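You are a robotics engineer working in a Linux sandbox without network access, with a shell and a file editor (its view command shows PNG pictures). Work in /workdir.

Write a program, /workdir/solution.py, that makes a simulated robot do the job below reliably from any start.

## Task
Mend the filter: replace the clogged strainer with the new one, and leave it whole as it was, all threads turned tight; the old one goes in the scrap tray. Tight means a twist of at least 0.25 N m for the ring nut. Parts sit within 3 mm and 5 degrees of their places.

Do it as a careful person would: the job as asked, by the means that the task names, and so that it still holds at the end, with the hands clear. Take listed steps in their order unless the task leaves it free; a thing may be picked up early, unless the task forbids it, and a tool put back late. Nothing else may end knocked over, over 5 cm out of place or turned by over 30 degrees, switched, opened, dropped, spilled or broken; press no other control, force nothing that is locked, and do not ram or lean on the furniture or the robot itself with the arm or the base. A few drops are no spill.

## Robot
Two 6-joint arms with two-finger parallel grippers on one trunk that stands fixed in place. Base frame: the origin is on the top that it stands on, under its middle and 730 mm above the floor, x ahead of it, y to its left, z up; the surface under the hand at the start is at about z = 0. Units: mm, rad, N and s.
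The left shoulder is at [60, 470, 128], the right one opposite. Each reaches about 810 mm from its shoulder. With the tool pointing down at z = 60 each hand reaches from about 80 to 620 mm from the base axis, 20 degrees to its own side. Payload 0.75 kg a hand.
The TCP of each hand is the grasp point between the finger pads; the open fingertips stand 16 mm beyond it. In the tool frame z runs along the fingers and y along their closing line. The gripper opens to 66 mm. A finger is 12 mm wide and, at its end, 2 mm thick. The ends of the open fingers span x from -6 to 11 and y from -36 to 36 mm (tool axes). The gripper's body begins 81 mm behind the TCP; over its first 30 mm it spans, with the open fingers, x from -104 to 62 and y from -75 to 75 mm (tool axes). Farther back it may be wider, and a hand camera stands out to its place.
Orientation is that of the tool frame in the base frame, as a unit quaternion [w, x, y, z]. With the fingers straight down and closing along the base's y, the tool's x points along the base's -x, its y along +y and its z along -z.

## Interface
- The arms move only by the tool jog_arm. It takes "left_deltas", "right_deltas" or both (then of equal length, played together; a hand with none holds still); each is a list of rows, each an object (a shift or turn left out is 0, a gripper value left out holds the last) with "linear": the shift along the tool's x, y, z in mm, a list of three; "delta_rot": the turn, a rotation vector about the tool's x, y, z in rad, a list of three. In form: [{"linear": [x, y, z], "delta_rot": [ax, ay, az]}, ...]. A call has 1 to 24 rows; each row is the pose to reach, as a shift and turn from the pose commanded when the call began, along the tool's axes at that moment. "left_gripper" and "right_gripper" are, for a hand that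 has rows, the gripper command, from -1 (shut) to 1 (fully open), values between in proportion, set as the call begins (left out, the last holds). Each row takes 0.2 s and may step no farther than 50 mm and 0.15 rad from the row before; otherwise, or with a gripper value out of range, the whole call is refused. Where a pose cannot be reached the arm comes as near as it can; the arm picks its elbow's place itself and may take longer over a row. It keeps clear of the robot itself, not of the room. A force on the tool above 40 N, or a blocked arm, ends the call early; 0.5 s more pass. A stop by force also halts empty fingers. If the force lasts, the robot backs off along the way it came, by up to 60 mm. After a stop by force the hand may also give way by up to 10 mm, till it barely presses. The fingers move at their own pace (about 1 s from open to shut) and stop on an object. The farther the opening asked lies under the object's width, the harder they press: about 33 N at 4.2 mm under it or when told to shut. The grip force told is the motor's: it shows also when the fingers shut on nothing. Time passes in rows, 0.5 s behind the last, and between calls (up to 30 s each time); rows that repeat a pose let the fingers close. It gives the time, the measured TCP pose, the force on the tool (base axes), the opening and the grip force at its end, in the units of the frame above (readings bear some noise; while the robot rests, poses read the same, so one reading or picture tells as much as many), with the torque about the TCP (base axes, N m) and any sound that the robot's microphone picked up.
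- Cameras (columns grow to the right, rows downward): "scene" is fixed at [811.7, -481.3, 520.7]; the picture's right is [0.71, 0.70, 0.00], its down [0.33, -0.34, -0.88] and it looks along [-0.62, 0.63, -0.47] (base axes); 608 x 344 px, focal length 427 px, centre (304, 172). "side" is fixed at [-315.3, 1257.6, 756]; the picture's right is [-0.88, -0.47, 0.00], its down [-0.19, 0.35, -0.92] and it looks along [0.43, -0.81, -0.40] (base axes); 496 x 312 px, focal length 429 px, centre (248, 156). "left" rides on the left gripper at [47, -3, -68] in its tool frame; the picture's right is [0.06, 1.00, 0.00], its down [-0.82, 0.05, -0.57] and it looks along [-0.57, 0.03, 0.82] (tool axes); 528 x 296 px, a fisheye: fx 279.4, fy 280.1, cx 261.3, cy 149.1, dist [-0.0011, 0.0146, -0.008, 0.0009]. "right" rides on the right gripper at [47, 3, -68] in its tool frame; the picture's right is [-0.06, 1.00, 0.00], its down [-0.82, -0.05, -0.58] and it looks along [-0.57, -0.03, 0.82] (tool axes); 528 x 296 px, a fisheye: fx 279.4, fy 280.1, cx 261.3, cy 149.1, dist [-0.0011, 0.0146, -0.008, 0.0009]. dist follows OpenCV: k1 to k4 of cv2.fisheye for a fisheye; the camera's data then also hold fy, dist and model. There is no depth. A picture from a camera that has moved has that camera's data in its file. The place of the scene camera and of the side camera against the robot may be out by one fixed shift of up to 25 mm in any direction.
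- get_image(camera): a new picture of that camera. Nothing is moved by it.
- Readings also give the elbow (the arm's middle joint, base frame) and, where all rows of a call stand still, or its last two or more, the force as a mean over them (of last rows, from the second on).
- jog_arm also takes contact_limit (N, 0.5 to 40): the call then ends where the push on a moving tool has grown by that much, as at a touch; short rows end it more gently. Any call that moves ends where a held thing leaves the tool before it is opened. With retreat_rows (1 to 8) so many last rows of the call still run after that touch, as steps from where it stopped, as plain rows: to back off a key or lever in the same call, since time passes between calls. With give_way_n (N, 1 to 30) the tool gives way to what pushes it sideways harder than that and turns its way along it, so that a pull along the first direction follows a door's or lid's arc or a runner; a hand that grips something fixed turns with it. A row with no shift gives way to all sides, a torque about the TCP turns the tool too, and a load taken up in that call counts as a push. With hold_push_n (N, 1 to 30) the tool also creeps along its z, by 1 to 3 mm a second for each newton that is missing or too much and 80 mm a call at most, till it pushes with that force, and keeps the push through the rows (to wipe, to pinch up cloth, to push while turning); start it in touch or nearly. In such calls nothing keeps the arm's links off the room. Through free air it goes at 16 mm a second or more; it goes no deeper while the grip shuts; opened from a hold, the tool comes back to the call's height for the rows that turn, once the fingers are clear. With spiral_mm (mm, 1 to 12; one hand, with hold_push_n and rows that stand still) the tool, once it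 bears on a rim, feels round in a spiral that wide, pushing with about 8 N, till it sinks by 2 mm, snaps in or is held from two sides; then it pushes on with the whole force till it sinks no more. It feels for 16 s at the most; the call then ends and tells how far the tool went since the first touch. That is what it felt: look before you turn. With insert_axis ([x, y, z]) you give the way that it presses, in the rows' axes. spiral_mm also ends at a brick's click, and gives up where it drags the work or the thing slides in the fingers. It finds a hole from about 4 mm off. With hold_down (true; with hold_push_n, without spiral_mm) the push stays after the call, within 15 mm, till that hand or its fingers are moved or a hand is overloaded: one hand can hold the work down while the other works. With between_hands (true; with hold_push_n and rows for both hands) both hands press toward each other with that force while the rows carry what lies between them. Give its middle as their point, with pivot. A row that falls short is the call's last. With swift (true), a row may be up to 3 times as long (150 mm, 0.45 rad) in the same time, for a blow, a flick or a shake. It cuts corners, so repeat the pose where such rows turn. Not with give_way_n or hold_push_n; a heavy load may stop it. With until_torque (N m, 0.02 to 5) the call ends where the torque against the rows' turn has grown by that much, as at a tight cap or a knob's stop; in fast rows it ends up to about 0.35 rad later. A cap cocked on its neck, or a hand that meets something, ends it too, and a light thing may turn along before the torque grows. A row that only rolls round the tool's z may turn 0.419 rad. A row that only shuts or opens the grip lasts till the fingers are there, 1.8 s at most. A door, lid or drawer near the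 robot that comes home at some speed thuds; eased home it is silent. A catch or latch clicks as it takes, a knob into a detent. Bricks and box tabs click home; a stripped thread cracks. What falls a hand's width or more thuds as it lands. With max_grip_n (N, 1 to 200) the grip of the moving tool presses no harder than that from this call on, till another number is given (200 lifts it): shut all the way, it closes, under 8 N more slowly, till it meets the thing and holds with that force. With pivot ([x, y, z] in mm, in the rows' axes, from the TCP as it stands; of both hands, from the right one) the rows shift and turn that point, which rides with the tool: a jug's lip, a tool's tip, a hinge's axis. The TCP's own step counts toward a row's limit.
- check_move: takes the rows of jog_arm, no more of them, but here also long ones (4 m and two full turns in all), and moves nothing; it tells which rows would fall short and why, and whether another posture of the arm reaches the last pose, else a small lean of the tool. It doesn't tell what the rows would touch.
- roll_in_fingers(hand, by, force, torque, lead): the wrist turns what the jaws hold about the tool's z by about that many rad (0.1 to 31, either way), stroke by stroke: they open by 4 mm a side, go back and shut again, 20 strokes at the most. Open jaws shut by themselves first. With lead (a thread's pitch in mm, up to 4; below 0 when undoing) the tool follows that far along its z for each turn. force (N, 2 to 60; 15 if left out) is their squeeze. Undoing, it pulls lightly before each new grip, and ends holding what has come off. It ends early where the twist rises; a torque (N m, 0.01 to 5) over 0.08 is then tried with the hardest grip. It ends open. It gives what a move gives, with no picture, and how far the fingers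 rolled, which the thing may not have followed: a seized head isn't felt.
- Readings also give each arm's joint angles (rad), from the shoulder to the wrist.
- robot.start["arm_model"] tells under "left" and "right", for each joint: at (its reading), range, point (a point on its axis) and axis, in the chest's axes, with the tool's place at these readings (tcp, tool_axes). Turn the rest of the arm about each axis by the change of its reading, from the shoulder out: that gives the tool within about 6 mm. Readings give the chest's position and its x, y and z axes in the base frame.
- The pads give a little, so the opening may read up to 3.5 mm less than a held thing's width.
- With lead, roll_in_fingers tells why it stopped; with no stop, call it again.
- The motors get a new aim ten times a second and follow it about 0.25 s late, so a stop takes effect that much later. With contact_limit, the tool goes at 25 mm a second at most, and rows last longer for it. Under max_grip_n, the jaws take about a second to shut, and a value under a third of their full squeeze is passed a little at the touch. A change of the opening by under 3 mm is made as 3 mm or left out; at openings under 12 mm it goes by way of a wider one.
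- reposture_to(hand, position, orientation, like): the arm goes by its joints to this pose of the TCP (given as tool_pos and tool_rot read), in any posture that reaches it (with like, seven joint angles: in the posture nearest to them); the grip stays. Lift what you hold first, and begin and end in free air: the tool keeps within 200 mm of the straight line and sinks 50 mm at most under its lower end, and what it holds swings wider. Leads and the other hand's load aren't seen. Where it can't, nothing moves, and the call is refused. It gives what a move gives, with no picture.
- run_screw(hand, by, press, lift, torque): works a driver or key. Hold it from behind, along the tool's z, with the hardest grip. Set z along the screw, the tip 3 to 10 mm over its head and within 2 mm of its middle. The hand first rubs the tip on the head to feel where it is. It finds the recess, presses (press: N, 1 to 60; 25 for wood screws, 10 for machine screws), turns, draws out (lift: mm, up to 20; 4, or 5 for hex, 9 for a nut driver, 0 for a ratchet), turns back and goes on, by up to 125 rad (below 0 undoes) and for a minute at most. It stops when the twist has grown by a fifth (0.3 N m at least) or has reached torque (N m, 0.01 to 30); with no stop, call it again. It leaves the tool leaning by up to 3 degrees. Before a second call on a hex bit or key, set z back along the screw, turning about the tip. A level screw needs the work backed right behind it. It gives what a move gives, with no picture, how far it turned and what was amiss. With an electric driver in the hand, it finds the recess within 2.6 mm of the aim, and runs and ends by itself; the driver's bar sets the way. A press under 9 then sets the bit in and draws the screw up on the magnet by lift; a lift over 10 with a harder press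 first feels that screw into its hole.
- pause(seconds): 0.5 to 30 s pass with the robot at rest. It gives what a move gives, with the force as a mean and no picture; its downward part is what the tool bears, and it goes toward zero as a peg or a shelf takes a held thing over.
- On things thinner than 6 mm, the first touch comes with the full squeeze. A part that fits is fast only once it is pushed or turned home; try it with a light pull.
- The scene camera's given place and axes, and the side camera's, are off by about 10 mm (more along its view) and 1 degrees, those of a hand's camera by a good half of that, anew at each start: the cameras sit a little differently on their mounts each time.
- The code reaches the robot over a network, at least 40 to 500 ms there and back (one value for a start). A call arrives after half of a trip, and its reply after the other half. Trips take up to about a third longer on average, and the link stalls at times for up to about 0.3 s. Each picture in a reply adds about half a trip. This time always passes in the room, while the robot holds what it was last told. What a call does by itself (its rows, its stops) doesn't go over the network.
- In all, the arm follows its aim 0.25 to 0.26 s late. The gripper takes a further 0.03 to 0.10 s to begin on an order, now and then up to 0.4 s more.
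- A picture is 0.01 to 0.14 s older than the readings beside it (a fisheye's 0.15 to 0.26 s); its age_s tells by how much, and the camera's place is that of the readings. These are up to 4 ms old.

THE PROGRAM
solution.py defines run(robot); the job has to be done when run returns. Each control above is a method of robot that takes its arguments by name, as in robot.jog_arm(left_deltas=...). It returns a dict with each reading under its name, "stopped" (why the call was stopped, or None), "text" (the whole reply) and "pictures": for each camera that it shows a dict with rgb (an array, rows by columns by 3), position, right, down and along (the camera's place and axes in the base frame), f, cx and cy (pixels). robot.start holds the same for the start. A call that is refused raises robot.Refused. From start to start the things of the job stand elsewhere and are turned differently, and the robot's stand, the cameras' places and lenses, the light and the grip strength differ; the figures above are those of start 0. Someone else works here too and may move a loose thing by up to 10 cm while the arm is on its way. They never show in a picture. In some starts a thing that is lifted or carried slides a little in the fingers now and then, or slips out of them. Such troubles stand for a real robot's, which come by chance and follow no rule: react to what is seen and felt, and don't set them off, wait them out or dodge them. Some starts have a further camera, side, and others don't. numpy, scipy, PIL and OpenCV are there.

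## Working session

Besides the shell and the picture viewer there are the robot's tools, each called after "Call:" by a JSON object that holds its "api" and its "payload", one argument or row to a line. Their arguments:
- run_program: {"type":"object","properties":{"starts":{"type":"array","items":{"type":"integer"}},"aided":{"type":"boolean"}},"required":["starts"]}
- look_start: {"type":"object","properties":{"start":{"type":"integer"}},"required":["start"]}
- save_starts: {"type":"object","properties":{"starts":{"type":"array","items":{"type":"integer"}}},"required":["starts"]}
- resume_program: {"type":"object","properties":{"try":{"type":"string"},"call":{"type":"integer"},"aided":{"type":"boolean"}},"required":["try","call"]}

Start 0 reads:
clock: 0.0
left_tool_pos: [320.2, 149.1, 265.5]
left_tool_rot: [-0.004, 0.002, 1.0, 0.005]
left_wrist_force: [0.4, 0.1, 0.9]
left_moment: [0.03, 0.01, 0.0]
left_width: 66.1
left_grip_force: 0.0
left_joint angles: [0.89, 0.213, 0.0, 1.169, 0.0, 1.775, 0.885]
left_elbow: [136.2, 376.0, 409.0]
right_tool_pos: [337.6, -102.0, 265.0]
right_tool_rot: [-0.005, -0.003, 1.0, -0.006]
right_wrist_force: [0.0, 0.1, -0.6]
right_moment: [0.01, -0.01, 0.02]
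right_width: 66.1
right_grip_force: 0.0
right_joint angles: [0.925, 0.422, 0.0, 0.853, 0.002, 1.881, 0.92]
right_elbow: [167.0, -329.1, 377.1]
chest position: [-0.1, 0.2, 128.1]
chest axes: [[1.0, 0.0, 0.0], [0.0, 1.0, 0.0], [0.0, 0.0, 1.0]]
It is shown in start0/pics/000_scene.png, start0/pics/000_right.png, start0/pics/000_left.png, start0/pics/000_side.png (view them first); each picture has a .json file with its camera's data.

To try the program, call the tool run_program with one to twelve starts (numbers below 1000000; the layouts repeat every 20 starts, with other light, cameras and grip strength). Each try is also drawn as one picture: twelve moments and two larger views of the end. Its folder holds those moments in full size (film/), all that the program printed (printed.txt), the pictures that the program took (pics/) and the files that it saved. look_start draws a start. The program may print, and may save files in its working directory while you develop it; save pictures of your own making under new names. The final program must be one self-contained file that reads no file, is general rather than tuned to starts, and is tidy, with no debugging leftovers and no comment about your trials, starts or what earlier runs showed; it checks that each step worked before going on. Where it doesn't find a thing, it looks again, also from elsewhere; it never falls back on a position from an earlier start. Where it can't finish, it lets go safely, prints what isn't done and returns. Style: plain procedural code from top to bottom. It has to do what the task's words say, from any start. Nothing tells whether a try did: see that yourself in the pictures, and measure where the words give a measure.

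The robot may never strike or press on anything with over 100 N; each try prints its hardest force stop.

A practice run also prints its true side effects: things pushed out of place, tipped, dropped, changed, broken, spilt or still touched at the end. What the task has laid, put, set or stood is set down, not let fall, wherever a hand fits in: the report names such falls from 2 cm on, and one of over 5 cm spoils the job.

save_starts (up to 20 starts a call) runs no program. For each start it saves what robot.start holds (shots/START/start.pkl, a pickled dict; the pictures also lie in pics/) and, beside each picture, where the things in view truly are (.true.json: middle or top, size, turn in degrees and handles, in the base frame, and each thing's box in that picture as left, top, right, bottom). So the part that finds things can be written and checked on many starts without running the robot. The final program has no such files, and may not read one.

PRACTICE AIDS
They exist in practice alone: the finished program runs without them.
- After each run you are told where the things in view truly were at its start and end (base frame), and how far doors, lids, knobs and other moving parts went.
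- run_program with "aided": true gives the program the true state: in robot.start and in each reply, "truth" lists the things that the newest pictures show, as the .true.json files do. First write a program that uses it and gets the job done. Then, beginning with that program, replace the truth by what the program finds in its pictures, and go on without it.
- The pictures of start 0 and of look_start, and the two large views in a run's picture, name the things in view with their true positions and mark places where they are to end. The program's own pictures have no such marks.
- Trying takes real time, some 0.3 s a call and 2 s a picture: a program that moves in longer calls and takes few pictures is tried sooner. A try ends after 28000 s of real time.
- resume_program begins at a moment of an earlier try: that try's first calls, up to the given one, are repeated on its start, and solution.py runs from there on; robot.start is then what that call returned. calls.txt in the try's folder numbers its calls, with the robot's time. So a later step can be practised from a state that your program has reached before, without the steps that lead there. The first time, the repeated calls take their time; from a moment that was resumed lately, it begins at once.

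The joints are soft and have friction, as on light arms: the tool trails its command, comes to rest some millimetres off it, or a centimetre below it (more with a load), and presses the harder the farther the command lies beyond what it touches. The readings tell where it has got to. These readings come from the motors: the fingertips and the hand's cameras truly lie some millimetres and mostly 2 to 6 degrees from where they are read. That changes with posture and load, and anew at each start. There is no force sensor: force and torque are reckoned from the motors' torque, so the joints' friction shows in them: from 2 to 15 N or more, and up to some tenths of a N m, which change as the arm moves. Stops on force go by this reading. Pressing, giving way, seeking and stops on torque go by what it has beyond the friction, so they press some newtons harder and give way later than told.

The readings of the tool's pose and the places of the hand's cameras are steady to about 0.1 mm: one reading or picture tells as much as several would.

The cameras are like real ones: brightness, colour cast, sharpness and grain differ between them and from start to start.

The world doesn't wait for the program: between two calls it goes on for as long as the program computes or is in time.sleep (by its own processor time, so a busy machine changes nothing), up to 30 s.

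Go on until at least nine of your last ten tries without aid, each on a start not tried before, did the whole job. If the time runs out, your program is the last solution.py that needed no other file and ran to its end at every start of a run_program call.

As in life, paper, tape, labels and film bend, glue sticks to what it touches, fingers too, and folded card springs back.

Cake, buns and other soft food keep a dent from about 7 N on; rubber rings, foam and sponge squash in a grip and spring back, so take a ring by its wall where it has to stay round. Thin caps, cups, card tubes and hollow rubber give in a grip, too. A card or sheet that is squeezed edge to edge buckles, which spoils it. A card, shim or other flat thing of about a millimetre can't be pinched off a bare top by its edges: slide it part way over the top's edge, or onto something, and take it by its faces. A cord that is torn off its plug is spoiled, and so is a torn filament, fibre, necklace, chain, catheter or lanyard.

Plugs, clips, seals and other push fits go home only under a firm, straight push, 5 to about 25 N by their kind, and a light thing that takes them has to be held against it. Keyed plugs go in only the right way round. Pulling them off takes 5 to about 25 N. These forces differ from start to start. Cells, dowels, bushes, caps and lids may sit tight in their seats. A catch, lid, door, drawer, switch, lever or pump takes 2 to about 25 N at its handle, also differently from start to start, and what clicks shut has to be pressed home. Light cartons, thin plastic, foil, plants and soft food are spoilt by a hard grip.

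```bash
cd /workdir; ls -laR . | head -50; cat start0/pics/*.json; nproc; free -g; python3 -V; python3 -c "import cv2,numpy,scipy;print(cv2.__version__,numpy.__version__,scipy.__version__)"
```

```text
.:
total 16
drwxr-xr-x  4 agent agent 4096 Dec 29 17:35 .
drwxr-xr-x 22 root  root  4096 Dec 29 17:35 ..
drwxr-xr-x  2 agent agent 4096 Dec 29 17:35 pics
drwxr-xr-x  3 agent agent 4096 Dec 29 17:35 start0

./pics:
total 8
drwxr-xr-x 2 agent agent 4096 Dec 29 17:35 .
drwxr-xr-x 4 agent agent 4096 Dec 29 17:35 ..

./start0:
total 12
drwxr-xr-x 3 agent agent 4096 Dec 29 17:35 .
drwxr-xr-x 4 agent agent 4096 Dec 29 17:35 ..
drwxr-xr-x 2 agent agent 4096 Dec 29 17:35 pics

./start0/pics:
total 1080
drwxr-xr-x 2 agent agent   4096 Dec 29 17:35 .
drwxr-xr-x 3 agent agent   4096 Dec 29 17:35 ..
-rw-r--r-- 1 agent agent    270 Jan  1  1970 000_left.json
-rw-r--r-- 1 agent agent 209217 Jan  1  1970 000_left.png
-rw-r--r-- 1 agent agent    272 Jan  1  1970 000_right.json
-rw-r--r-- 1 agent agent 229137 Jan  1  1970 000_right.png
-rw-r--r-- 1 agent agent    194 Jan  1  1970 000_scene.json
-rw-r--r-- 1 agent agent 358119 Jan  1  1970 000_scene.png
-rw-r--r-- 1 agent agent    195 Jan  1  1970 000_side.json
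-rw-r--r-- 1 agent agent 275143 Jan  1  1970 000_side.png
{"position": [274.0, 145.7, 334.0], "right": [-0.0552, 0.9984, 0.011], "down": [0.8209, 0.0391, 0.5697], "along": [0.5683, 0.0404, -0.8218], "f": 279.4, "cx": 261.3, "cy": 149.1, "fy": 280.1, "dist": [-0.0011, 0.0146, -0.008, 0.0009], "model": "fisheye", "age_s": 0.217}{"position": [290.8, -99.2, 334.6], "right": [0.0556, 0.9984, -0.0126], "down": [0.8214, -0.0385, 0.569], "along": [0.5677, -0.0419, -0.8222], "f": 279.4, "cx": 261.3, "cy": 149.1, "fy": 280.1, "dist": [-0.0011, 0.0146, -0.008, 0.0009], "model": "fisheye", "age_s": 0.209}{"position": [811.7, -481.3, 520.7], "right": [0.7107, 0.7035, 0.0], "down": [0.3331, -0.3365, -0.8808], "along": [-0.6197, 0.626, -0.4735], "f": 426.7, "cx": 304.0, "cy": 172.0, "age_s": 0.092}{"position": [-315.3, 1257.6, 756.0], "right": [-0.8827, -0.47, 0.0], "down": [-0.1886, 0.3541, -0.916], "along": [0.4305, -0.8085, -0.4012], "f": 428.6, "cx": 248.0, "cy": 156.0, "age_s": 0.121}2
               total        used        free      shared  buff/cache   available
Mem:               3           0           3           0           0           3
Swap:              0           0           0
Python 3.13.15
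4.12.0 2.3.5 1.16.1
```

View /workdir/start0/pics/000_scene.png

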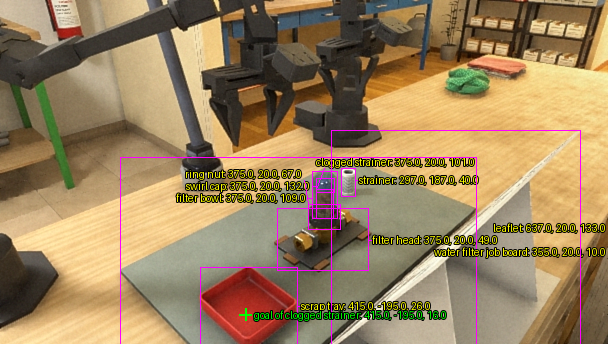

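View /workdir/start0/pics/000_right.png

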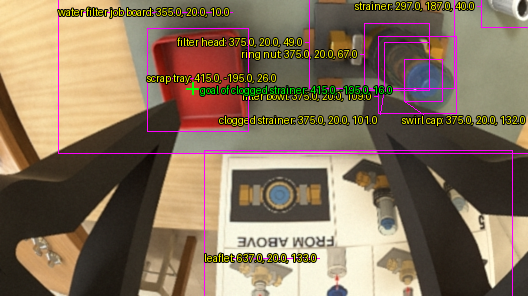

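View /workdir/start0/pics/000_left.png

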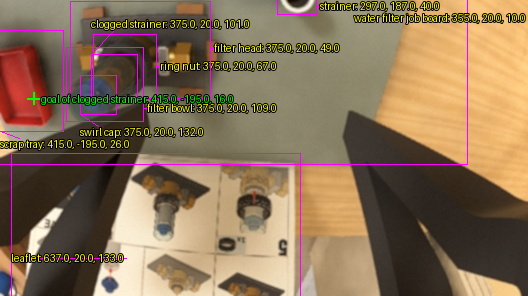

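View /workdir/start0/pics/000_side.png

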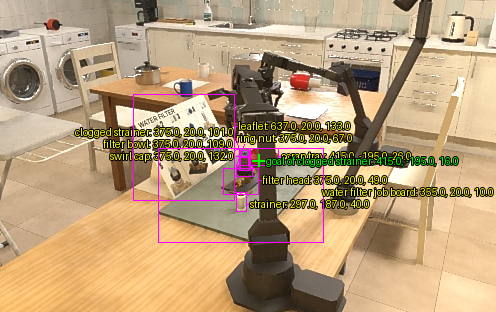

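Call:
{"api": "save_starts", "payload": {
  "starts": [0,1,2,3,4,5,6,7,8,9,10,11,12,13,14,15,16,17,18,19]
}}

```text
shots/0: start.pkl, pics/000_scene.true.json, pics/000_right.true.json, pics/000_left.true.json, pics/000_side.true.json
shots/1: start.pkl, pics/000_scene.true.json, pics/000_right.true.json, pics/000_left.true.json, pics/000_side.true.json
shots/2: start.pkl, pics/000_scene.true.json, pics/000_right.true.json, pics/000_left.true.json, pics/000_side.true.json
shots/3: start.pkl, pics/000_scene.true.json, pics/000_right.true.json, pics/000_left.true.json, pics/000_side.true.json
shots/4: start.pkl, pics/000_scene.true.json, pics/000_right.true.json, pics/000_left.true.json, pics/000_side.true.json
shots/5: start.pkl, pics/000_scene.true.json, pics/000_right.true.json, pics/000_left.true.json, pics/000_side.true.json
shots/6: start.pkl, pics/000_scene.true.json, pics/000_right.true.json, pics/000_left.true.json, pics/000_side.true.json
shots/7: start.pkl, pics/000_scene.true.json, pics/000_right.true.json, pics/000_left.true.json, pics/000_side.true.json
shots/8: start.pkl, pics/000_scene.true.json, pics/000_right.true.json, pics/000_left.true.json, pics/000_side.true.json
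shots/9: start.pkl, pics/000_scene.true.json, pics/000_right.true.json, pics/000_left.true.json, pics/000_side.true.json
shots/10: start.pkl, pics/000_scene.true.json, pics/000_right.true.json, pics/000_left.true.json, pics/000_side.true.json
shots/11: start.pkl, pics/000_scene.true.json, pics/000_right.true.json, pics/000_left.true.json, pics/000_side.true.json
shots/12: start.pkl, pics/000_scene.true.json, pics/000_right.true.json, pics/000_left.true.json, pics/000_side.true.json
shots/13: start.pkl, pics/000_scene.true.json, pics/000_right.true.json, pics/000_left.true.json, pics/000_side.true.json
shots/14: start.pkl, pics/000_scene.true.json, pics/000_right.true.json, pics/000_left.true.json, pics/000_side.true.json
shots/15: start.pkl, pics/000_scene.true.json, pics/000_right.true.json, pics/000_left.true.json, pics/000_side.true.json
shots/16: start.pkl, pics/000_scene.true.json, pics/000_right.true.json, pics/000_left.true.json, pics/000_side.true.json
shots/17: start.pkl, pics/000_scene.true.json, pics/000_right.true.json, pics/000_left.true.json, pics/000_side.true.json
shots/18: start.pkl, pics/000_scene.true.json, pics/000_right.true.json, pics/000_left.true.json, pics/000_side.true.json
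shots/19: start.pkl, pics/000_scene.true.json, pics/000_right.true.json, pics/000_left.true.json, pics/000_side.true.json
```

```bash
cd /workdir; ls -R shots/0; cat shots/0/pics/000_scene.true.json; echo; python3 -c "
import pickle
s=pickle.load(open('shots/0/start.pkl','rb'))
for k,v in s.items():
    if k=='pictures':
        for c,p in v.items(): print(c,{a:(b if a!='rgb' else b.shape) for a,b in p.items()})
    else: print(k,':',v)
"
```

```text
shots/0:
pics
start.pkl

shots/0/pics:
000_left.json
000_left.png
000_left.true.json
000_right.json
000_right.png
000_right.true.json
000_scene.json
000_scene.png
000_scene.true.json
000_side.json
000_side.png
000_side.true.json
{"time_s": 0.0, "things": [{"name": "strainer", "centre": [297.0, 187.0, 40.0], "size": [30.0, 30.0, 55.0], "yaw": -54.0, "tilt": 0, "foot_top_z": [12.0, 67.0], "box": [341, 168, 355, 196]}, {"name": "swirl cap", "centre": [375.0, 20.0, 132.0], "size": [32.0, 32.0, 24.0], "yaw": -90.0, "tilt": 0, "foot_top_z": [120.0, 144.0], "box": [316, 178, 334, 192]}, {"name": "filter bowl", "centre": [375.0, 20.0, 109.0], "size": [50.0, 50.0, 84.0], "yaw": -90.0, "tilt": 0, "foot_top_z": [67.0, 151.0], "box": [312, 171, 337, 218]}, {"name": "ring nut", "centre": [375.0, 20.0, 67.0], "size": [58.0, 58.0, 21.0], "yaw": -90.0, "tilt": 0, "foot_top_z": [57.0, 78.0], "box": [308, 204, 340, 229]}, {"name": "clogged strainer", "centre": [375.0, 20.0, 101.0], "size": [30.0, 30.0, 55.0], "yaw": -90.0, "tilt": 0, "foot_top_z": [73.0, 128.0], "box": [316, 189, 333, 218]}, {"name": "scrap tray", "top": [415.0, -195.0, 16.0], "size": [92.0, 112.0], "yaw": -90.0}, {"name": "filter head", "centre": [375.0, 20.0, 49.0], "size": [160.0, 90.0, 73.0], "yaw": -90.0, "tilt": 0, "foot_top_z": [12.0, 85.0], "box": [277, 208, 368, 270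]}, {"name": "scrap tray", "centre": [415.0, -195.0, 26.0], "size": [100.0, 120.0, 28.0], "yaw": -90.0, "tilt": 0, "foot_top_z": [12.0, 40.0], "box": [200, 267, 297, 344]}, {"name": "water filter job board", "centre": [355.0, 20.0, 10.0], "size": [620.0, 360.0, 19.0], "yaw": -90.0, "tilt": 0, "foot_top_z": [0.0, 19.0], "box": [120, 157, 476, 344]}, {"name": "leaflet", "centre": [637.0, 20.0, 133.0], "size": [420.0, 193.0, 265.0], "yaw": -90.0, "tilt": 0, "foot_top_z": [0.0, 265.0], "box": [331, 130, 580, 344]}]}
stopped : None
text : clock: 0.0
left_tool_pos: [320.2, 149.1, 265.5]
left_tool_rot: [-0.004, 0.002, 1.0, 0.005]
left_wrist_force: [0.4, 0.1, 0.9]
left_moment: [0.03, 0.01, 0.0]
left_width: 66.1
left_grip_force: 0.0
left_joint angles: [0.89, 0.213, 0.0, 1.169, 0.0, 1.775, 0.885]
left_elbow: [136.2, 376.0, 409.0]
right_tool_pos: [337.6, -102.0, 265.0]
right_tool_rot: [-0.005, -0.003, 1.0, -0.006]
right_wrist_force: [0.0, 0.1, -0.6]
right_moment: [0.01, -0.01, 0.02]
right_width: 66.1
right_grip_force: 0.0
right_joint angles: [0.925, 0.422, 0.0, 0.853, 0.002, 1.881, 0.92]
right_elbow: [167.0, -329.1, 377.1]
chest position: [-0.1, 0.2, 128.1]
chest axes: [[1.0, 0.0, 0.0], [0.0, 1.0, 0.0], [0.0, 0.0, 1.0]]
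clock : 0.0
left_tool_pos : [320.2, 149.1, 265.5]
left_tool_rot : [-0.004, 0.002, 1.0, 0.005]
left_wrist_force : [0.4, 0.1, 0.9]
left_moment : [0.03, 0.01, 0.0]
left_width : 66.1
left_grip_force : 0.0
left_joint angles : [0.89, 0.213, 0.0, 1.169, 0.0, 1.775, 0.885]
left_elbow : [136.2, 376.0, 409.0]
right_tool_pos : [337.6, -102.0, 265.0]
right_tool_rot : [-0.005, -0.003, 1.0, -0.006]
right_wrist_force : [0.0, 0.1, -0.6]
right_moment : [0.01, -0.01, 0.02]
right_width : 66.1
right_grip_force : 0.0
right_joint angles : [0.925, 0.422, 0.0, 0.853, 0.002, 1.881, 0.92]
right_elbow : [167.0, -329.1, 377.1]
chest position : [-0.1, 0.2, 128.1]
chest axes : [[1.0, 0.0, 0.0], [0.0, 1.0, 0.0], [0.0, 0.0, 1.0]]
scene {'position': array([ 811.7, -481.3,  520.7]), 'right': array([0.7107, 0.7035, 0.    ]), 'down': array([ 0.3331, -0.3365, -0.8808]), 'along': array([-0.6197,  0.626 , -0.4735]), 'f': 426.7, 'cx': 304.0, 'cy': 172.0, 'age_s': 0.092, 'rgb': (344, 608, 3)}
right {'position': array([290.8, -99.2, 334.6]), 'right': array([ 0.0556,  0.9984, -0.0126]), 'down': array([ 0.8214, -0.0385,  0.569 ]), 'along': array([ 0.5677, -0.0419, -0.8222]), 'f': 279.4, 'cx': 261.3, 'cy': 149.1, 'fy': 280.1, 'dist': array([-0.0011,  0.0146, -0.008 ,  0.0009]), 'model': 'fisheye', 'age_s': 0.209, 'rgb': (296, 528, 3)}
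left {'position': array([274. , 145.7, 334. ]), 'right': array([-0.0552,  0.9984,  0.011 ]), 'down': array([0.8209, 0.0391, 0.5697]), 'along': array([ 0.5683,  0.0404, -0.8218]), 'f': 279.4, 'cx': 261.3, 'cy': 149.1, 'fy': 280.1, 'dist': array([-0.0011,  0.0146, -0.008 ,  0.0009]), 'model': 'fisheye', 'age_s': 0.217, 'rgb': (296, 528, 3)}
side {'position': array([-315.3, 1257.6,  756. ]), 'right': array([-0.8827, -0.47  ,  0.    ]), 'down': array([-0.1886,  0.3541, -0.916 ]), 'along': array([ 0.4305, -0.8085, -0.4012]), 'f': 428.6, 'cx': 248.0, 'cy': 156.0, 'age_s': 0.121, 'rgb': (312, 496, 3)}
arm_model : {'left': {'at': [0.88942, 0.21223, 0.00017, 1.16885, 0.0007, 1.77552, 0.88488], 'range': [[-3.05433, 3.05433], [-1.81514, 1.22173], [0.0, 0.0], [0.03491, 3.10669], [-3.05433, 3.05433], [-1.8326, 2.19911], [-3.05433, 3.05433]], 'point': [[60.0, 470.0, -48.0], [60.0, 470.0, 0.0], [60.0, 470.0, 0.0], [136.5, 375.7, 280.8], [260.2, 223.2, 318.5], [322.0, 146.9, 337.4], [321.0, 148.0, 232.7]], 'axis': [[0.0, 0.0, -1.0], [0.7767, 0.6298, 0.0], [0.0, 0.0, 0.0], [0.7767, 0.6298, 0.0], [-0.6185, 0.7628, -0.1887], [0.7768, 0.6297, -0.0007], [0.0098, -0.0111, 0.9999]], 'slides': [False, False, False, False, False, False, False], 'tcp': [320.1, 149.1, 137.7], 'tool_axes': [[-1.0, 0.0039, 0.0091], [0.004, 0.9999, 0.011], [-0.009, 0.0111, -0.9999]]}, 'right': {'at': [0.92415, 0.42237, 0.0, 0.85277, 0.00157, 1.88234, 0.91909], 'range': [[-3.05433, 3.05433], [-1.81514, 1.22173], [0.0, 0.0], [0.03491, 3.10669], [-3.05433, 3.05433], [-1.8326, 2.19911], [-3.05433, 3.05433]], 'point': [[60.0, -470.0, -48.0], [60.0, -470.0, 0.0], [60.0, -470.0, 0.0], [166.8, -328.5, 249.3], [282.1, -175.8, 307.6], [339.7, -99.5, 336.7], [338.6, -100.7, 232.0]], 'axis': [[0.0, 0.0, 1.0], [-0.7981, 0.6025, 0.0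], [0.0, 0.0, 0.0], [-0.7981, 0.6025, 0.0], [0.5763, 0.7635, 0.2915], [-0.7984, 0.6021, 0.0016], [-0.0107, -0.0116, -0.9999]], 'slides': [False, False, False, False, False, False, False], 'tcp': [337.6, -101.8, 137.0], 'tool_axes': [[-0.9999, -0.0047, 0.01], [-0.0048, 0.9999, -0.0116], [-0.0099, -0.0116, -0.9999]]}}
```

```bash
cd /workdir; python3 -c "
import json,pickle
for i in range(20):
    s=pickle.load(open(f'shots/{i}/start.pkl','rb'))
    print('---',i,s['left_tool_pos'],s['right_tool_pos'],list(s['pictures']), s['pictures']['scene']['position'], s['chest position'])
    t=json.load(open(f'shots/{i}/pics/000_scene.true.json'))
    for o in t: print('   ',{k:v for k,v in o.items() if k not in('box',)})
" | cut -c1-260 | head -120
```

```text
--- 0 [320.2, 149.1, 265.5] [337.6, -102.0, 265.0] ['scene', 'right', 'left', 'side'] [ 811.7 -481.3  520.7] [-0.1, 0.2, 128.1]Traceback (most recent call last):
  File "<string>", line 7, in <module>
    for o in t: print('   ',{k:v for k,v in o.items() if k not in('box',)})
                                            ^^^^^^^
AttributeError: 'str' object has no attribute 'items'
```

```bash
cd /workdir; python3 -c "
import json,pickle
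for i in range(20):
    s=pickle.load(open(f'shots/{i}/start.pkl','rb'))
    print('---',i,s['left_tool_pos'],s['right_tool_pos'],list(s['pictures']), s['pictures']['scene']['position'], s['pictures']['scene']['f'])
    t=json.load(open(f'shots/{i}/pics/000_scene.true.json'))['things']
    print('   '+' | '.join(f\"{o['name'][:12]} {[int(x) for x in o['centre']]} {int(o['yaw'])}\" for o in t if 'centre' in o and o['name'] not in ('swirl cap','clogged strainer','filter bowl')))
    if i in (1,2,3): print([(o['name'],o['size'],o.get('foot_top_z')) for o in t])
"
```

```text
--- 0 [320.2, 149.1, 265.5] [337.6, -102.0, 265.0] ['scene', 'right', 'left', 'side'] [ 811.7 -481.3  520.7] 426.7
   strainer [297, 187, 40] -54 | ring nut [375, 20, 67] -90 | filter head [375, 20, 49] -90 | scrap tray [415, -195, 26] -90 | water filter [355, 20, 10] -90 | leaflet [637, 20, 133] -90
--- 1 [338.4, 99.8, 264.5] [338.4, -243.7, 266.4] ['scene', 'right', 'left', 'side'] [-260.6  414.9  470.8] 472.6
   strainer [368, -5, 40] -143 | ring nut [275, -30, 67] -90 | scrap tray [315, -245, 26] -90 | filter head [275, -30, 49] -90 | leaflet [537, -30, 133] -90 | water filter [255, -30, 10] -90
[('strainer', [30.0, 30.0, 55.0], [12.0, 67.0]), ('swirl cap', [32.0, 32.0, 24.0], [120.0, 144.0]), ('filter bowl', [50.0, 50.0, 84.0], [67.0, 151.0]), ('ring nut', [58.0, 58.0, 21.0], [57.0, 78.0]), ('clogged strainer', [30.0, 30.0, 55.0], [73.0, 128.0]), ('scrap tray', [92.0, 112.0], None), ('scrap tray', [100.0, 120.0, 28.0], [12.0, 40.0]), ('filter head', [160.0, 90.0, 73.0], [12.0, 85.0]), ('leaflet', [420.0, 193.0, 265.0], [0.0, 265.0]), ('water filter job board', [620.0, 360.0, 19.0], [0.0, 19.0])]
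--- 2 [318.7, 152.1, 265.3] [333.1, -116.9, 265.4] ['scene', 'right', 'left', 'side'] [   14.2 -1000.2   612. ] 472.6
   strainer [296, 11, 40] -52 | ring nut [375, 70, 67] -90 | filter head [375, 70, 49] -90 | scrap tray [415, -145, 26] -90 | water filter [355, 70, 10] -90 | leaflet [637, 70, 133] -90
[('strainer', [30.0, 30.0, 55.0], [12.0, 67.0]), ('swirl cap', [32.0, 32.0, 24.0], [120.0, 144.0]), ('filter bowl', [50.0, 50.0, 84.0], [67.0, 151.0]), ('ring nut', [58.0, 58.0, 21.0], [57.0, 78.0]), ('clogged strainer', [30.0, 30.0, 55.0], [73.0, 128.0]), ('scrap tray', [92.0, 112.0], None), ('filter head', [160.0, 90.0, 73.0], [12.0, 85.0]), ('scrap tray', [100.0, 120.0, 28.0], [12.0, 40.0]), ('water filter job board', [620.0, 360.0, 19.0], [0.0, 19.0]), ('leaflet', [420.0, 193.0, 265.0], [0.0, 265.0])]
--- 3 [314.2, 161.6, 265.8] [326.2, -132.8, 265.3] ['scene', 'right', 'left', 'side'] [ 67.1 720.1 427.7] 472.6
   strainer [299, 14, 40] -103 | ring nut [375, 70, 67] -90 | filter head [375, 70, 49] -90 | scrap tray [415, -145, 26] -90 | water filter [355, 70, 10] -90 | leaflet [637, 70, 133] -90
[('strainer', [30.0, 30.0, 55.0], [12.0, 67.0]), ('swirl cap', [32.0, 32.0, 24.0], [120.0, 144.0]), ('filter bowl', [50.0, 50.0, 84.0], [67.0, 151.0]), ('ring nut', [58.0, 58.0, 21.0], [57.0, 78.0]), ('clogged strainer', [30.0, 30.0, 55.0], [73.0, 128.0]), ('scrap tray', [92.0, 112.0], None), ('filter head', [160.0, 90.0, 73.0], [12.0, 85.0]), ('scrap tray', [100.0, 120.0, 28.0], [12.0, 40.0]), ('water filter job board', [620.0, 360.0, 19.0], [0.0, 19.0]), ('leaflet', [420.0, 193.0, 265.0], [0.0, 265.0])]
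--- 4 [305.0, 177.9, 266.2] [327.4, -130.6, 265.5] ['scene', 'right', 'left', 'side'] [-241.4 -516.7  506.9] 463.5
   strainer [230, 219, 40] -7 | ring nut [275, 20, 67] -90 | scrap tray [315, -195, 26] -90 | filter head [275, 20, 49] -90 | water filter [255, 20, 10] -90 | leaflet [537, 20, 133] -90
--- 5 [342.7, 84.1, 264.9] [259.6, -125.6, 296.9] ['scene', 'right', 'left', 'side'] [-167.7  553.8  396.2] 472.6
   strainer [242, 124, 40] -46 | ring nut [275, -30, 67] -90 | filter head [275, -30, 49] -90 | leaflet [543, -20, 133] -90 | water filter [255, -30, 10] -90 | scrap tray [315, -245, 26] -90
--- 6 [322.7, 142.2, 265.6] [341.4, -88.0, 264.2] ['scene', 'right', 'left', 'side'] [ -162.5 -1349.8   657.7] 472.6
   strainer [364, 204, 40] -144 | ring nut [325, 20, 67] -90 | filter head [325, 20, 49] -90 | scrap tray [365, -195, 26] -90 | water filter [305, 20, 10] -90 | leaflet [587, 20, 133] -90
--- 7 [324.4, 137.9, 265.4] [269.2, -104.7, 289.1] ['scene', 'right', 'left', 'side'] [147.5 680.3 329.7] 472.6
   strainer [397, 154, 40] 137 | ring nut [375, 20, 67] -90 | filter head [375, 20, 49] -90 | water filter [355, 20, 10] -90 | scrap tray [415, -195, 26] -90 | leaflet [637, 20, 133] -90
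--- 8 [311.7, 167.1, 265.8] [318.3, -151.3, 265.7] ['scene', 'right', 'left', 'side'] [  67.2 -702.6  420.7] 472.6
   strainer [324, 172, 40] -21 | ring nut [375, 20, 67] -90 | scrap tray [415, -195, 26] -90 | filter head [375, 20, 49] -90 | water filter [355, 20, 10] -90 | leaflet [640, -1, 133] -91
--- 9 [338.7, 98.5, 265.3] [315.7, -157.8, 265.5] ['scene', 'right', 'left', 'side'] [-241.3  444.8  445.5] 472.6
   strainer [307, 85, 40] -106 | ring nut [275, -30, 67] -90 | scrap tray [315, -245, 26] -90 | filter head [275, -30, 49] -90 | leaflet [537, -30, 133] -90 | water filter [255, -30, 10] -90
--- 10 [323.2, 141.8, 265.4] [316.9, -156.6, 266.1] ['scene', 'right', 'left', 'side'] [-304.1  493.1  482.2] 472.6
   strainer [198, 169, 40] -135 | ring nut [275, 20, 67] -90 | scrap tray [315, -195, 26] -90 | filter head [275, 20, 49] -90 | water filter [255, 20, 10] -90 | leaflet [537, 20, 133] -90
--- 11 [396.5, 469.6, 261.3] [315.3, -274.1, 266.8] ['scene', 'right', 'left', 'side'] [    1.8 -1069.2   490.1] 472.6
   strainer [465, -91, 40] -34 | ring nut [375, -80, 67] -90 | scrap tray [415, -295, 26] -90 | filter head [375, -80, 49] -90 | water filter [355, -80, 10] -90 | leaflet [637, -80, 133] -90
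--- 12 [293.1, 198.2, 266.5] [283.8, -54.8, 264.6] ['scene', 'right', 'left', 'side'] [102.1 723.  367.4] 472.6
   strainer [409, 159, 40] 155 | ring nut [325, 70, 67] -90 | filter head [325, 70, 49] -90 | scrap tray [365, -145, 26] -90 | water filter [305, 70, 10] -90 | leaflet [587, 70, 133] -90
--- 13 [315.0, 160.0, 265.8] [326.4, -133.2, 265.3] ['scene', 'right', 'left', 'side'] [-462.4 -740.4  566.8] 472.6
   strainer [338, 242, 40] -152 | ring nut [275, 20, 67] -90 | scrap tray [315, -195, 26] -90 | filter head [275, 20, 49] -90 | water filter [255, 20, 10] -90 | leaflet [537, 20, 133] -90
--- 14 [303.8, 180.8, 310.5] [282.3, -59.0, 265.1] ['scene', 'right', 'left', 'side'] [-179.8 -513.2  361.3] 472.6
   strainer [457, 68, 40] -71 | ring nut [375, 70, 67] -90 | filter head [375, 70, 49] -90 | scrap tray [415, -145, 26] -90 | water filter [355, 70, 10] -90 | leaflet [637, 70, 133] -90
--- 15 [271.2, 98.9, 288.1] [310.1, -167.6, 265.8] ['scene', 'right', 'left', 'side'] [-169.3  498.7  489.4] 472.6
   strainer [321, 186, 40] 142 | ring nut [275, -30, 67] -90 | scrap tray [315, -245, 26] -90 | filter head [275, -30, 49] -90 | water filter [255, -30, 10] -90 | leaflet [541, -37, 133] -91
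--- 16 [396.4, 469.8, 260.1] [336.8, -245.7, 266.5] ['scene', 'right', 'left', 'side'] [-687.2 1244.8  732.7] 472.6
   strainer [339, 51, 40] -77 | ring nut [325, -80, 67] -90 | scrap tray [365, -295, 26] -90 | filter head [325, -80, 49] -90 | water filter [305, -80, 10] -90 | leaflet [587, -67, 133] -90
--- 17 [325.9, 134.6, 265.4] [317.0, -155.4, 265.7] ['scene', 'right', 'left', 'side'] [-233.2  521.8  399.7] 472.6
   strainer [362, 46, 40] -165 | ring nut [275, 20, 67] -90 | scrap tray [315, -195, 26] -90 | filter head [275, 20, 49] -90 | water filter [255, 20, 10] -90 | leaflet [541, 25, 133] -90
--- 18 [293.5, 196.4, 266.5] [337.6, -102.7, 264.7] ['scene', 'right', 'left', 'side'] [ 187.  -651.9  315. ] 415.1
   strainer [363, 287, 40] -174 | ring nut [375, 70, 67] -90 | scrap tray [415, -145, 26] -90 | filter head [375, 70, 49] -90 | water filter [355, 70, 10] -90 | leaflet [637, 70, 133] -90
--- 19 [331.9, 120.2, 265.5] [315.9, -157.9, 266.4] ['scene', 'right', 'left', 'side'] [   13.3 -1086.4   528.2] 472.6
   strainer [324, 131, 40] -177 | ring nut [375, -30, 67] -90 | filter head [375, -30, 49] -90 | scrap tray [415, -245, 26] -90 | water filter [355, -30, 10] -90 | leaflet [639, -36, 133] -90
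```

```bash
cd /workdir; mkdir -p v; cat > tools.py <<'EOF'
import pickle, json, numpy as np, cv2
def load(i): return pickle.load(open(f'shots/{i}/start.pkl','rb'))
def truth(i):
    out={}
    import glob
    for f in glob.glob(f'shots/{i}/pics/*.true.json'):
        for o in json.load(open(f))['things']:
            if 'centre' in o: out[o['name']]=o
    return out
def save(name,rgb): cv2.imwrite(name,cv2.cvtColor(np.ascontiguousarray(rgb),cv2.COLOR_RGB2BGR))
def read(name): return cv2.cvtColor(cv2.imread(name),cv2.COLOR_BGR2RGB)
def grid(ims,cols,size=None):
    if size: ims=[cv2.resize(i,size,interpolation=cv2.INTER_CUBIC) for i in ims]
    h=max(i.shape[0] for i in ims); w=max(i.shape[1] for i in ims)
    rows=(len(ims)+cols-1)//cols
    G=np.zeros((rows*h,cols*w,3),np.uint8)
    for k,i in enumerate(ims):
        G[k//cols*h:k//cols*h+i.shape[0],k%cols*w:k%cols*w+i.shape[1]]=i
    return G
EOF
python3 -c "
from tools import *
save('v/a.png',grid([load(i)['pictures']['scene']['rgb'] for i in range(12)],3))
save('v/b.png',grid([load(i)['pictures'][c]['rgb'] for i in range(6) for c in ('left','right')],3))
"
```

```text
(no output)
```

View /workdir/v/a.png

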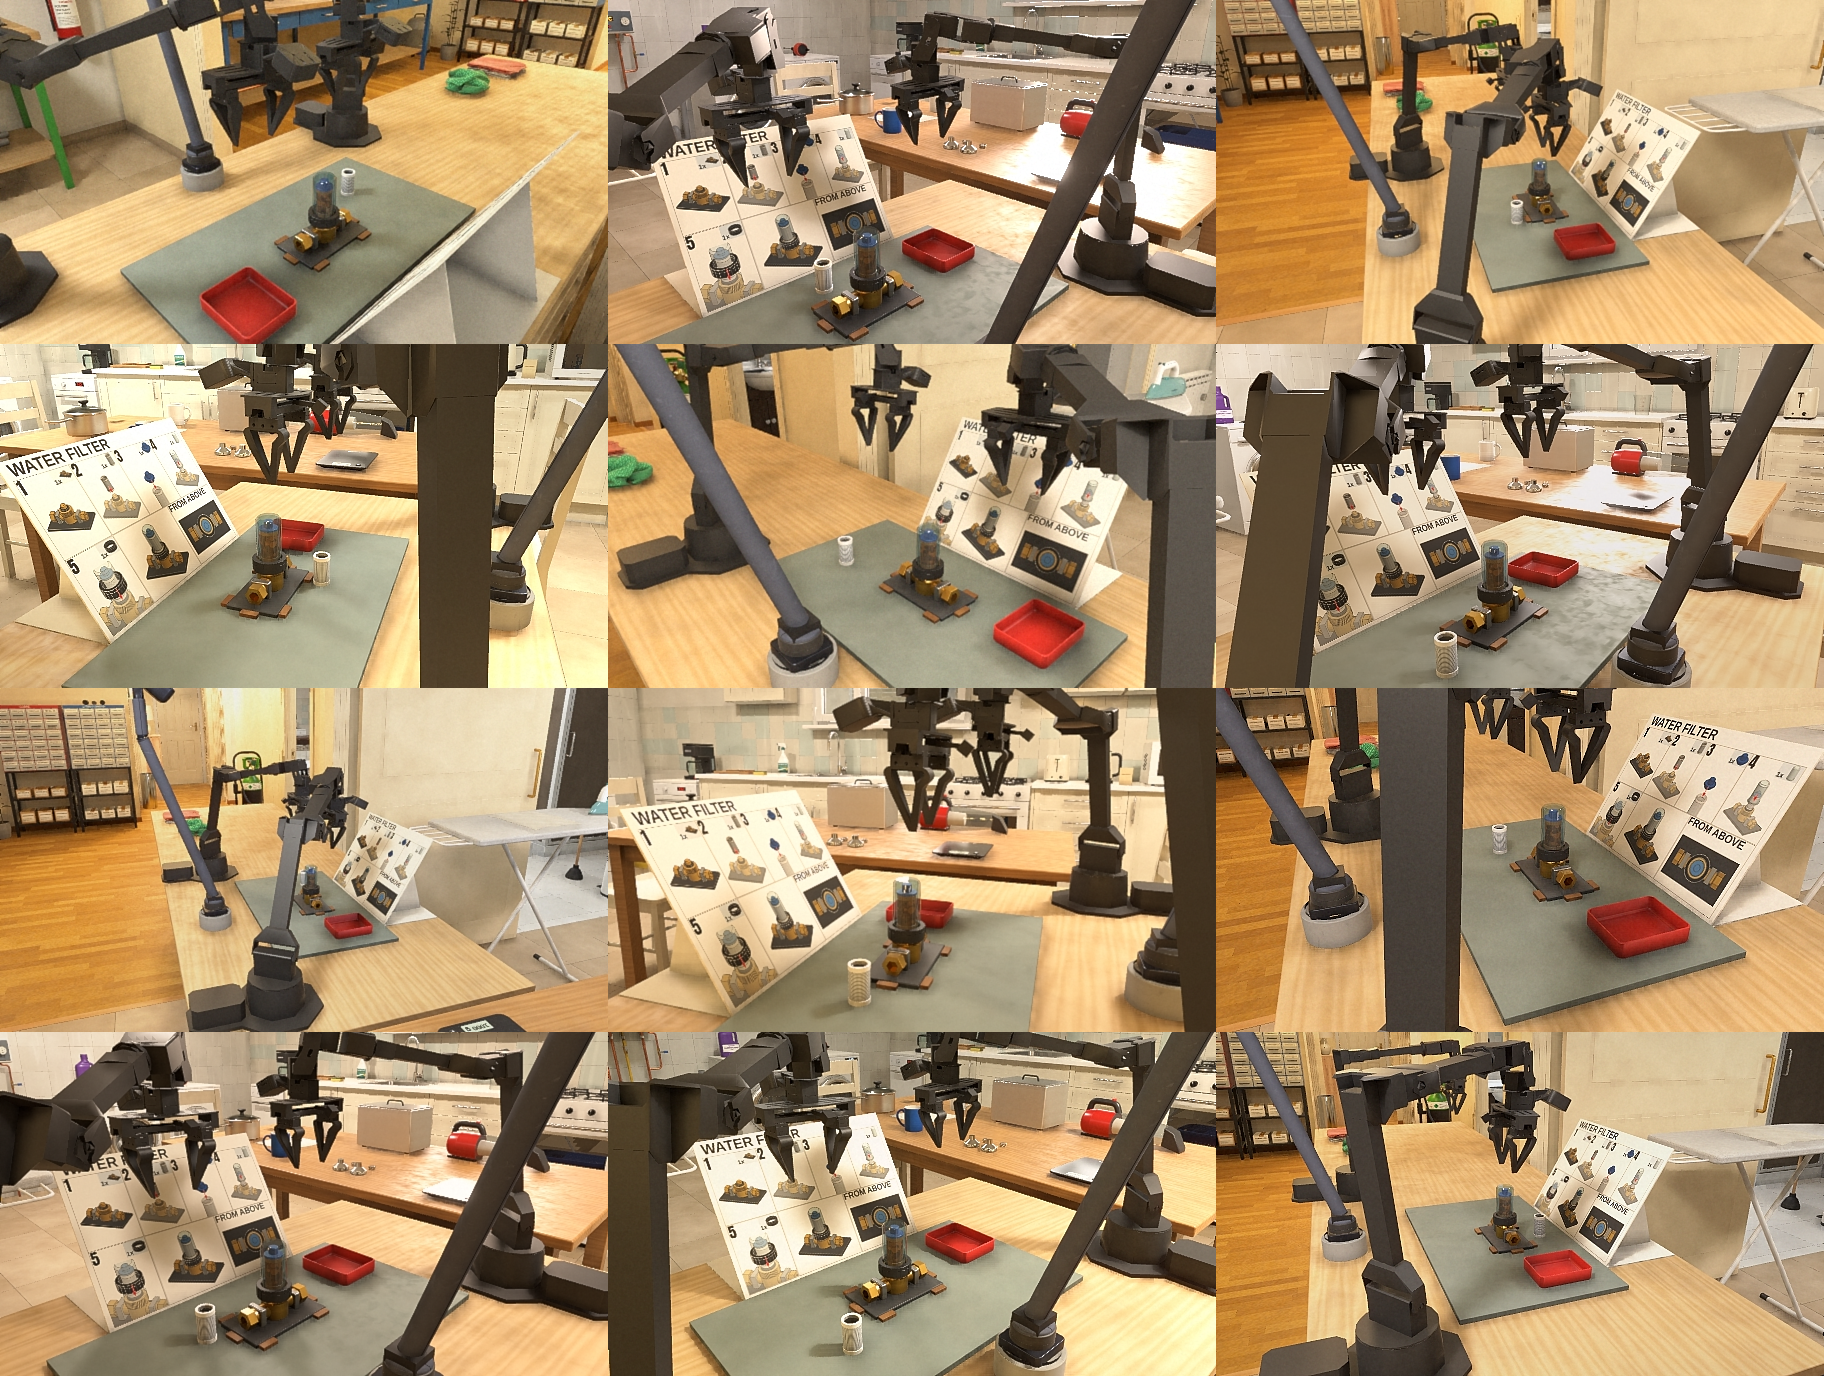

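View /workdir/v/b.png

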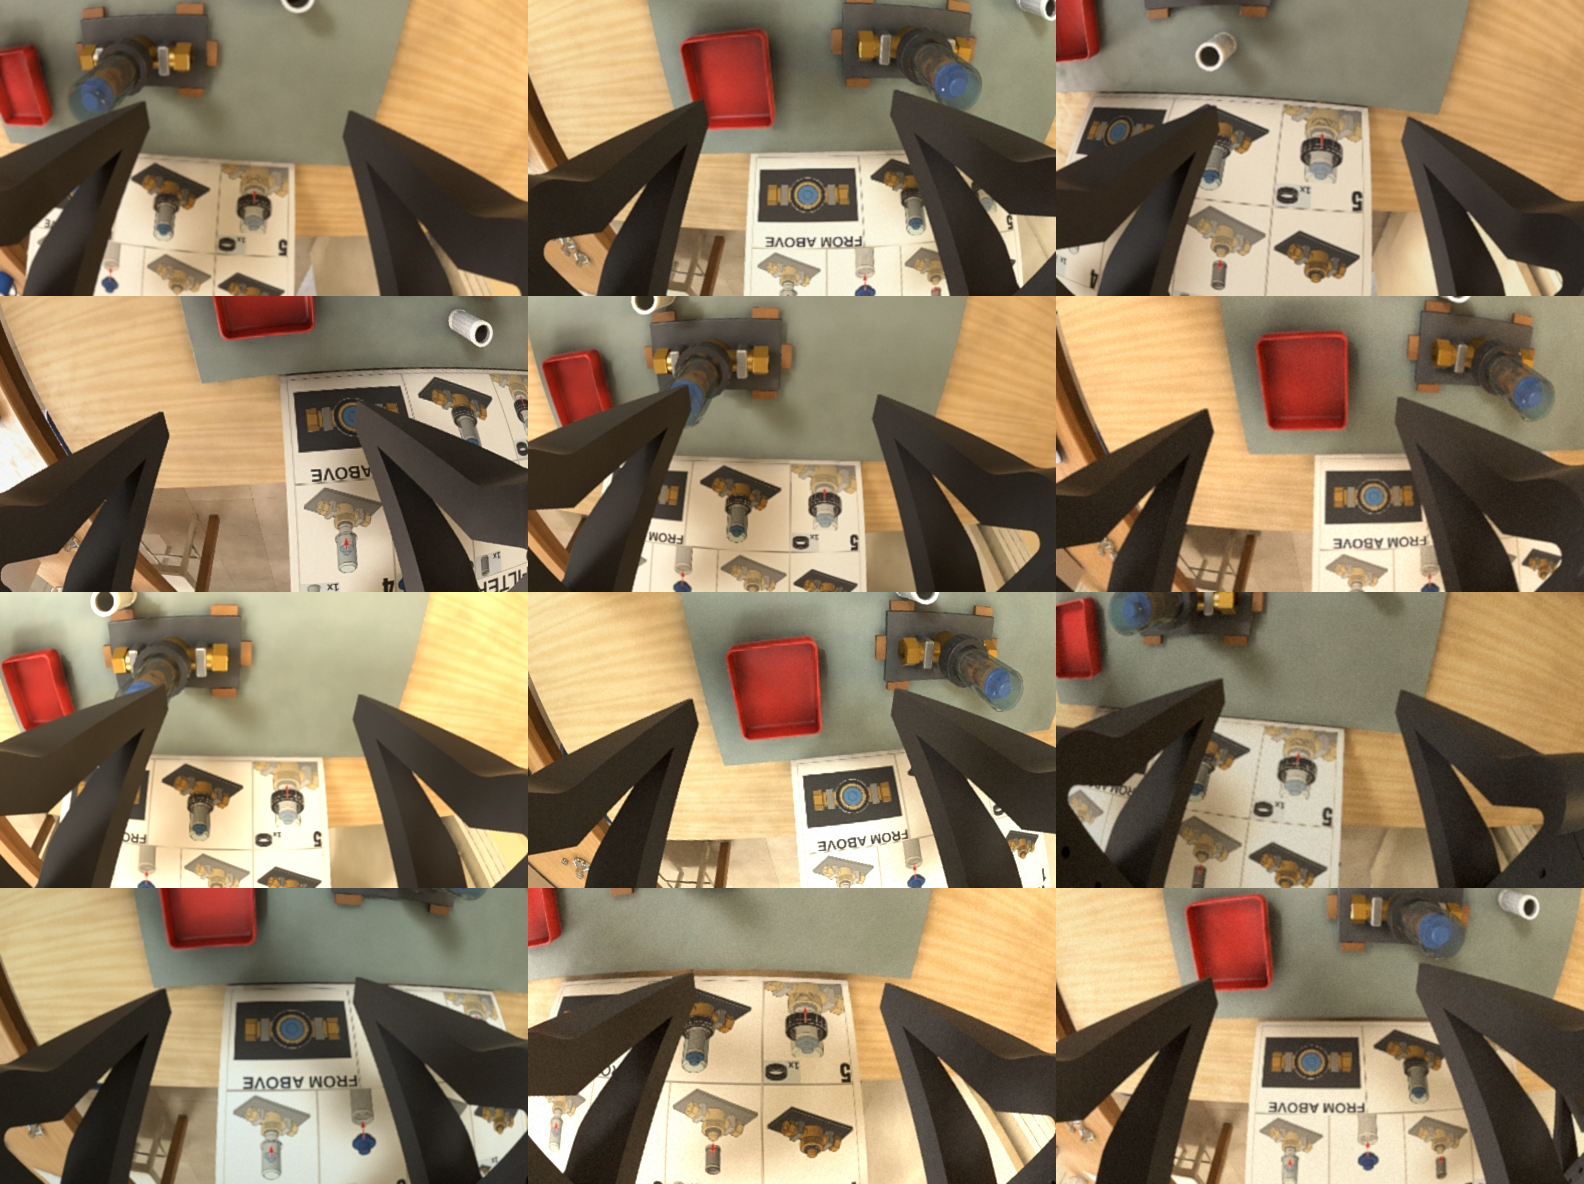

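```bash
cd /workdir; cat > solution.py <<'EOF'
import numpy as np, pickle
from scipy.spatial.transform import Rotation as Rot
LOG=[]
def quat(q): return Rot.from_quat([q[1],q[2],q[3],q[0]]).as_matrix()
DOWN=np.array([[-1.,0,0],[0,1,0],[0,0,-1]])
def Rz(a): return Rot.from_rotvec([0,0,a]).as_matrix()
def Ry(a): return Rot.from_rotvec([0,a,0]).as_matrix()
def run(robot):
    s=robot.start
    cmd={h:[np.array(s[h+'_tool_pos']),quat(s[h+'_tool_rot'])] for h in('left','right')}
    def move(h,p,R,step=25,**kw):
        p=np.array(p,float)
        p0,R0=cmd[h]
        d=R0.T@(p-p0); w=Rot.from_matrix(R0.T@R).as_rotvec()
        n=int(max(1,np.ceil(np.linalg.norm(d)/step),np.ceil(np.linalg.norm(w)/0.14)))
        if n>22:
            move(h,(p+p0)/2,R0@Rot.from_rotvec(w/2).as_matrix(),step); return move(h,p,R,step,**kw)
        rows=[{'linear':list(d*min(k,n)/n),'delta_rot':list(w*min(k,n)/n)} for k in range(1,n+3)]
        r=robot.jog_arm(**{h+'_deltas':rows},**kw)
        cmd[h]=[p,R]
        e=Rot.from_matrix(quat(r[h+'_tool_rot'])@R.T).as_rotvec()
        print(h,'cmd',p,'err',np.round(np.array(r[h+'_tool_pos'])-p,1),np.round(np.degrees(e),1),'F',r[h+'_wrist_force'],r[h+'_moment'],r['stopped'],list(r['pictures']))
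        return r
    def pic(c):
        r=robot.get_image(camera=c); LOG.append(r); return r
    T={o['name']:o for o in s['truth']} if isinstance(s['truth'],list) else s['truth']
    print(s['truth'])
    r=move('left',[300,330,280],DOWN)
    print(r['text']); print(r.keys())
    x,y=375,20
    move('right',[x-50,y,265],DOWN); r=pic('right'); print(r['text']); print(r.keys())
    move('right',[x,y,230],DOWN); pic('right')
    move('right',[x,y,190],DOWN); pic('right'); pic('scene')
    move('right',[x-60,y,230],DOWN)
    move('right',[x-110,y,160],Ry(-0.5)@DOWN); pic('right')
    move('right',[x-80,y,90],Ry(-0.8)@DOWN); pic('right');pic('scene')
    move('right',[x-110,y,160],Ry(-0.5)@DOWN)
    move('right',[x-60,y,260],Ry(-0.3)@DOWN)
    move('right',[x+110,y-80,230],Ry(-0.45)@DOWN); pic('right')
    move('right',[x+110,y+50,230],Ry(-0.45)@DOWN); pic('right')
    move('right',[x+60,y,300],Ry(-0.45)@DOWN); pic('right')
    move('right',[x-50,y,265],DOWN)
    move('right',[x-50,y,265],DOWN,right_gripper=0); pic('right')
    move('right',[x-50,y,265],DOWN,right_gripper=-1); r=robot.pause(seconds=1); print(r['text']);pic('right')
    pickle.dump(LOG,open('log.pkl','wb'))
EOF
```

```text
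(no output)
```

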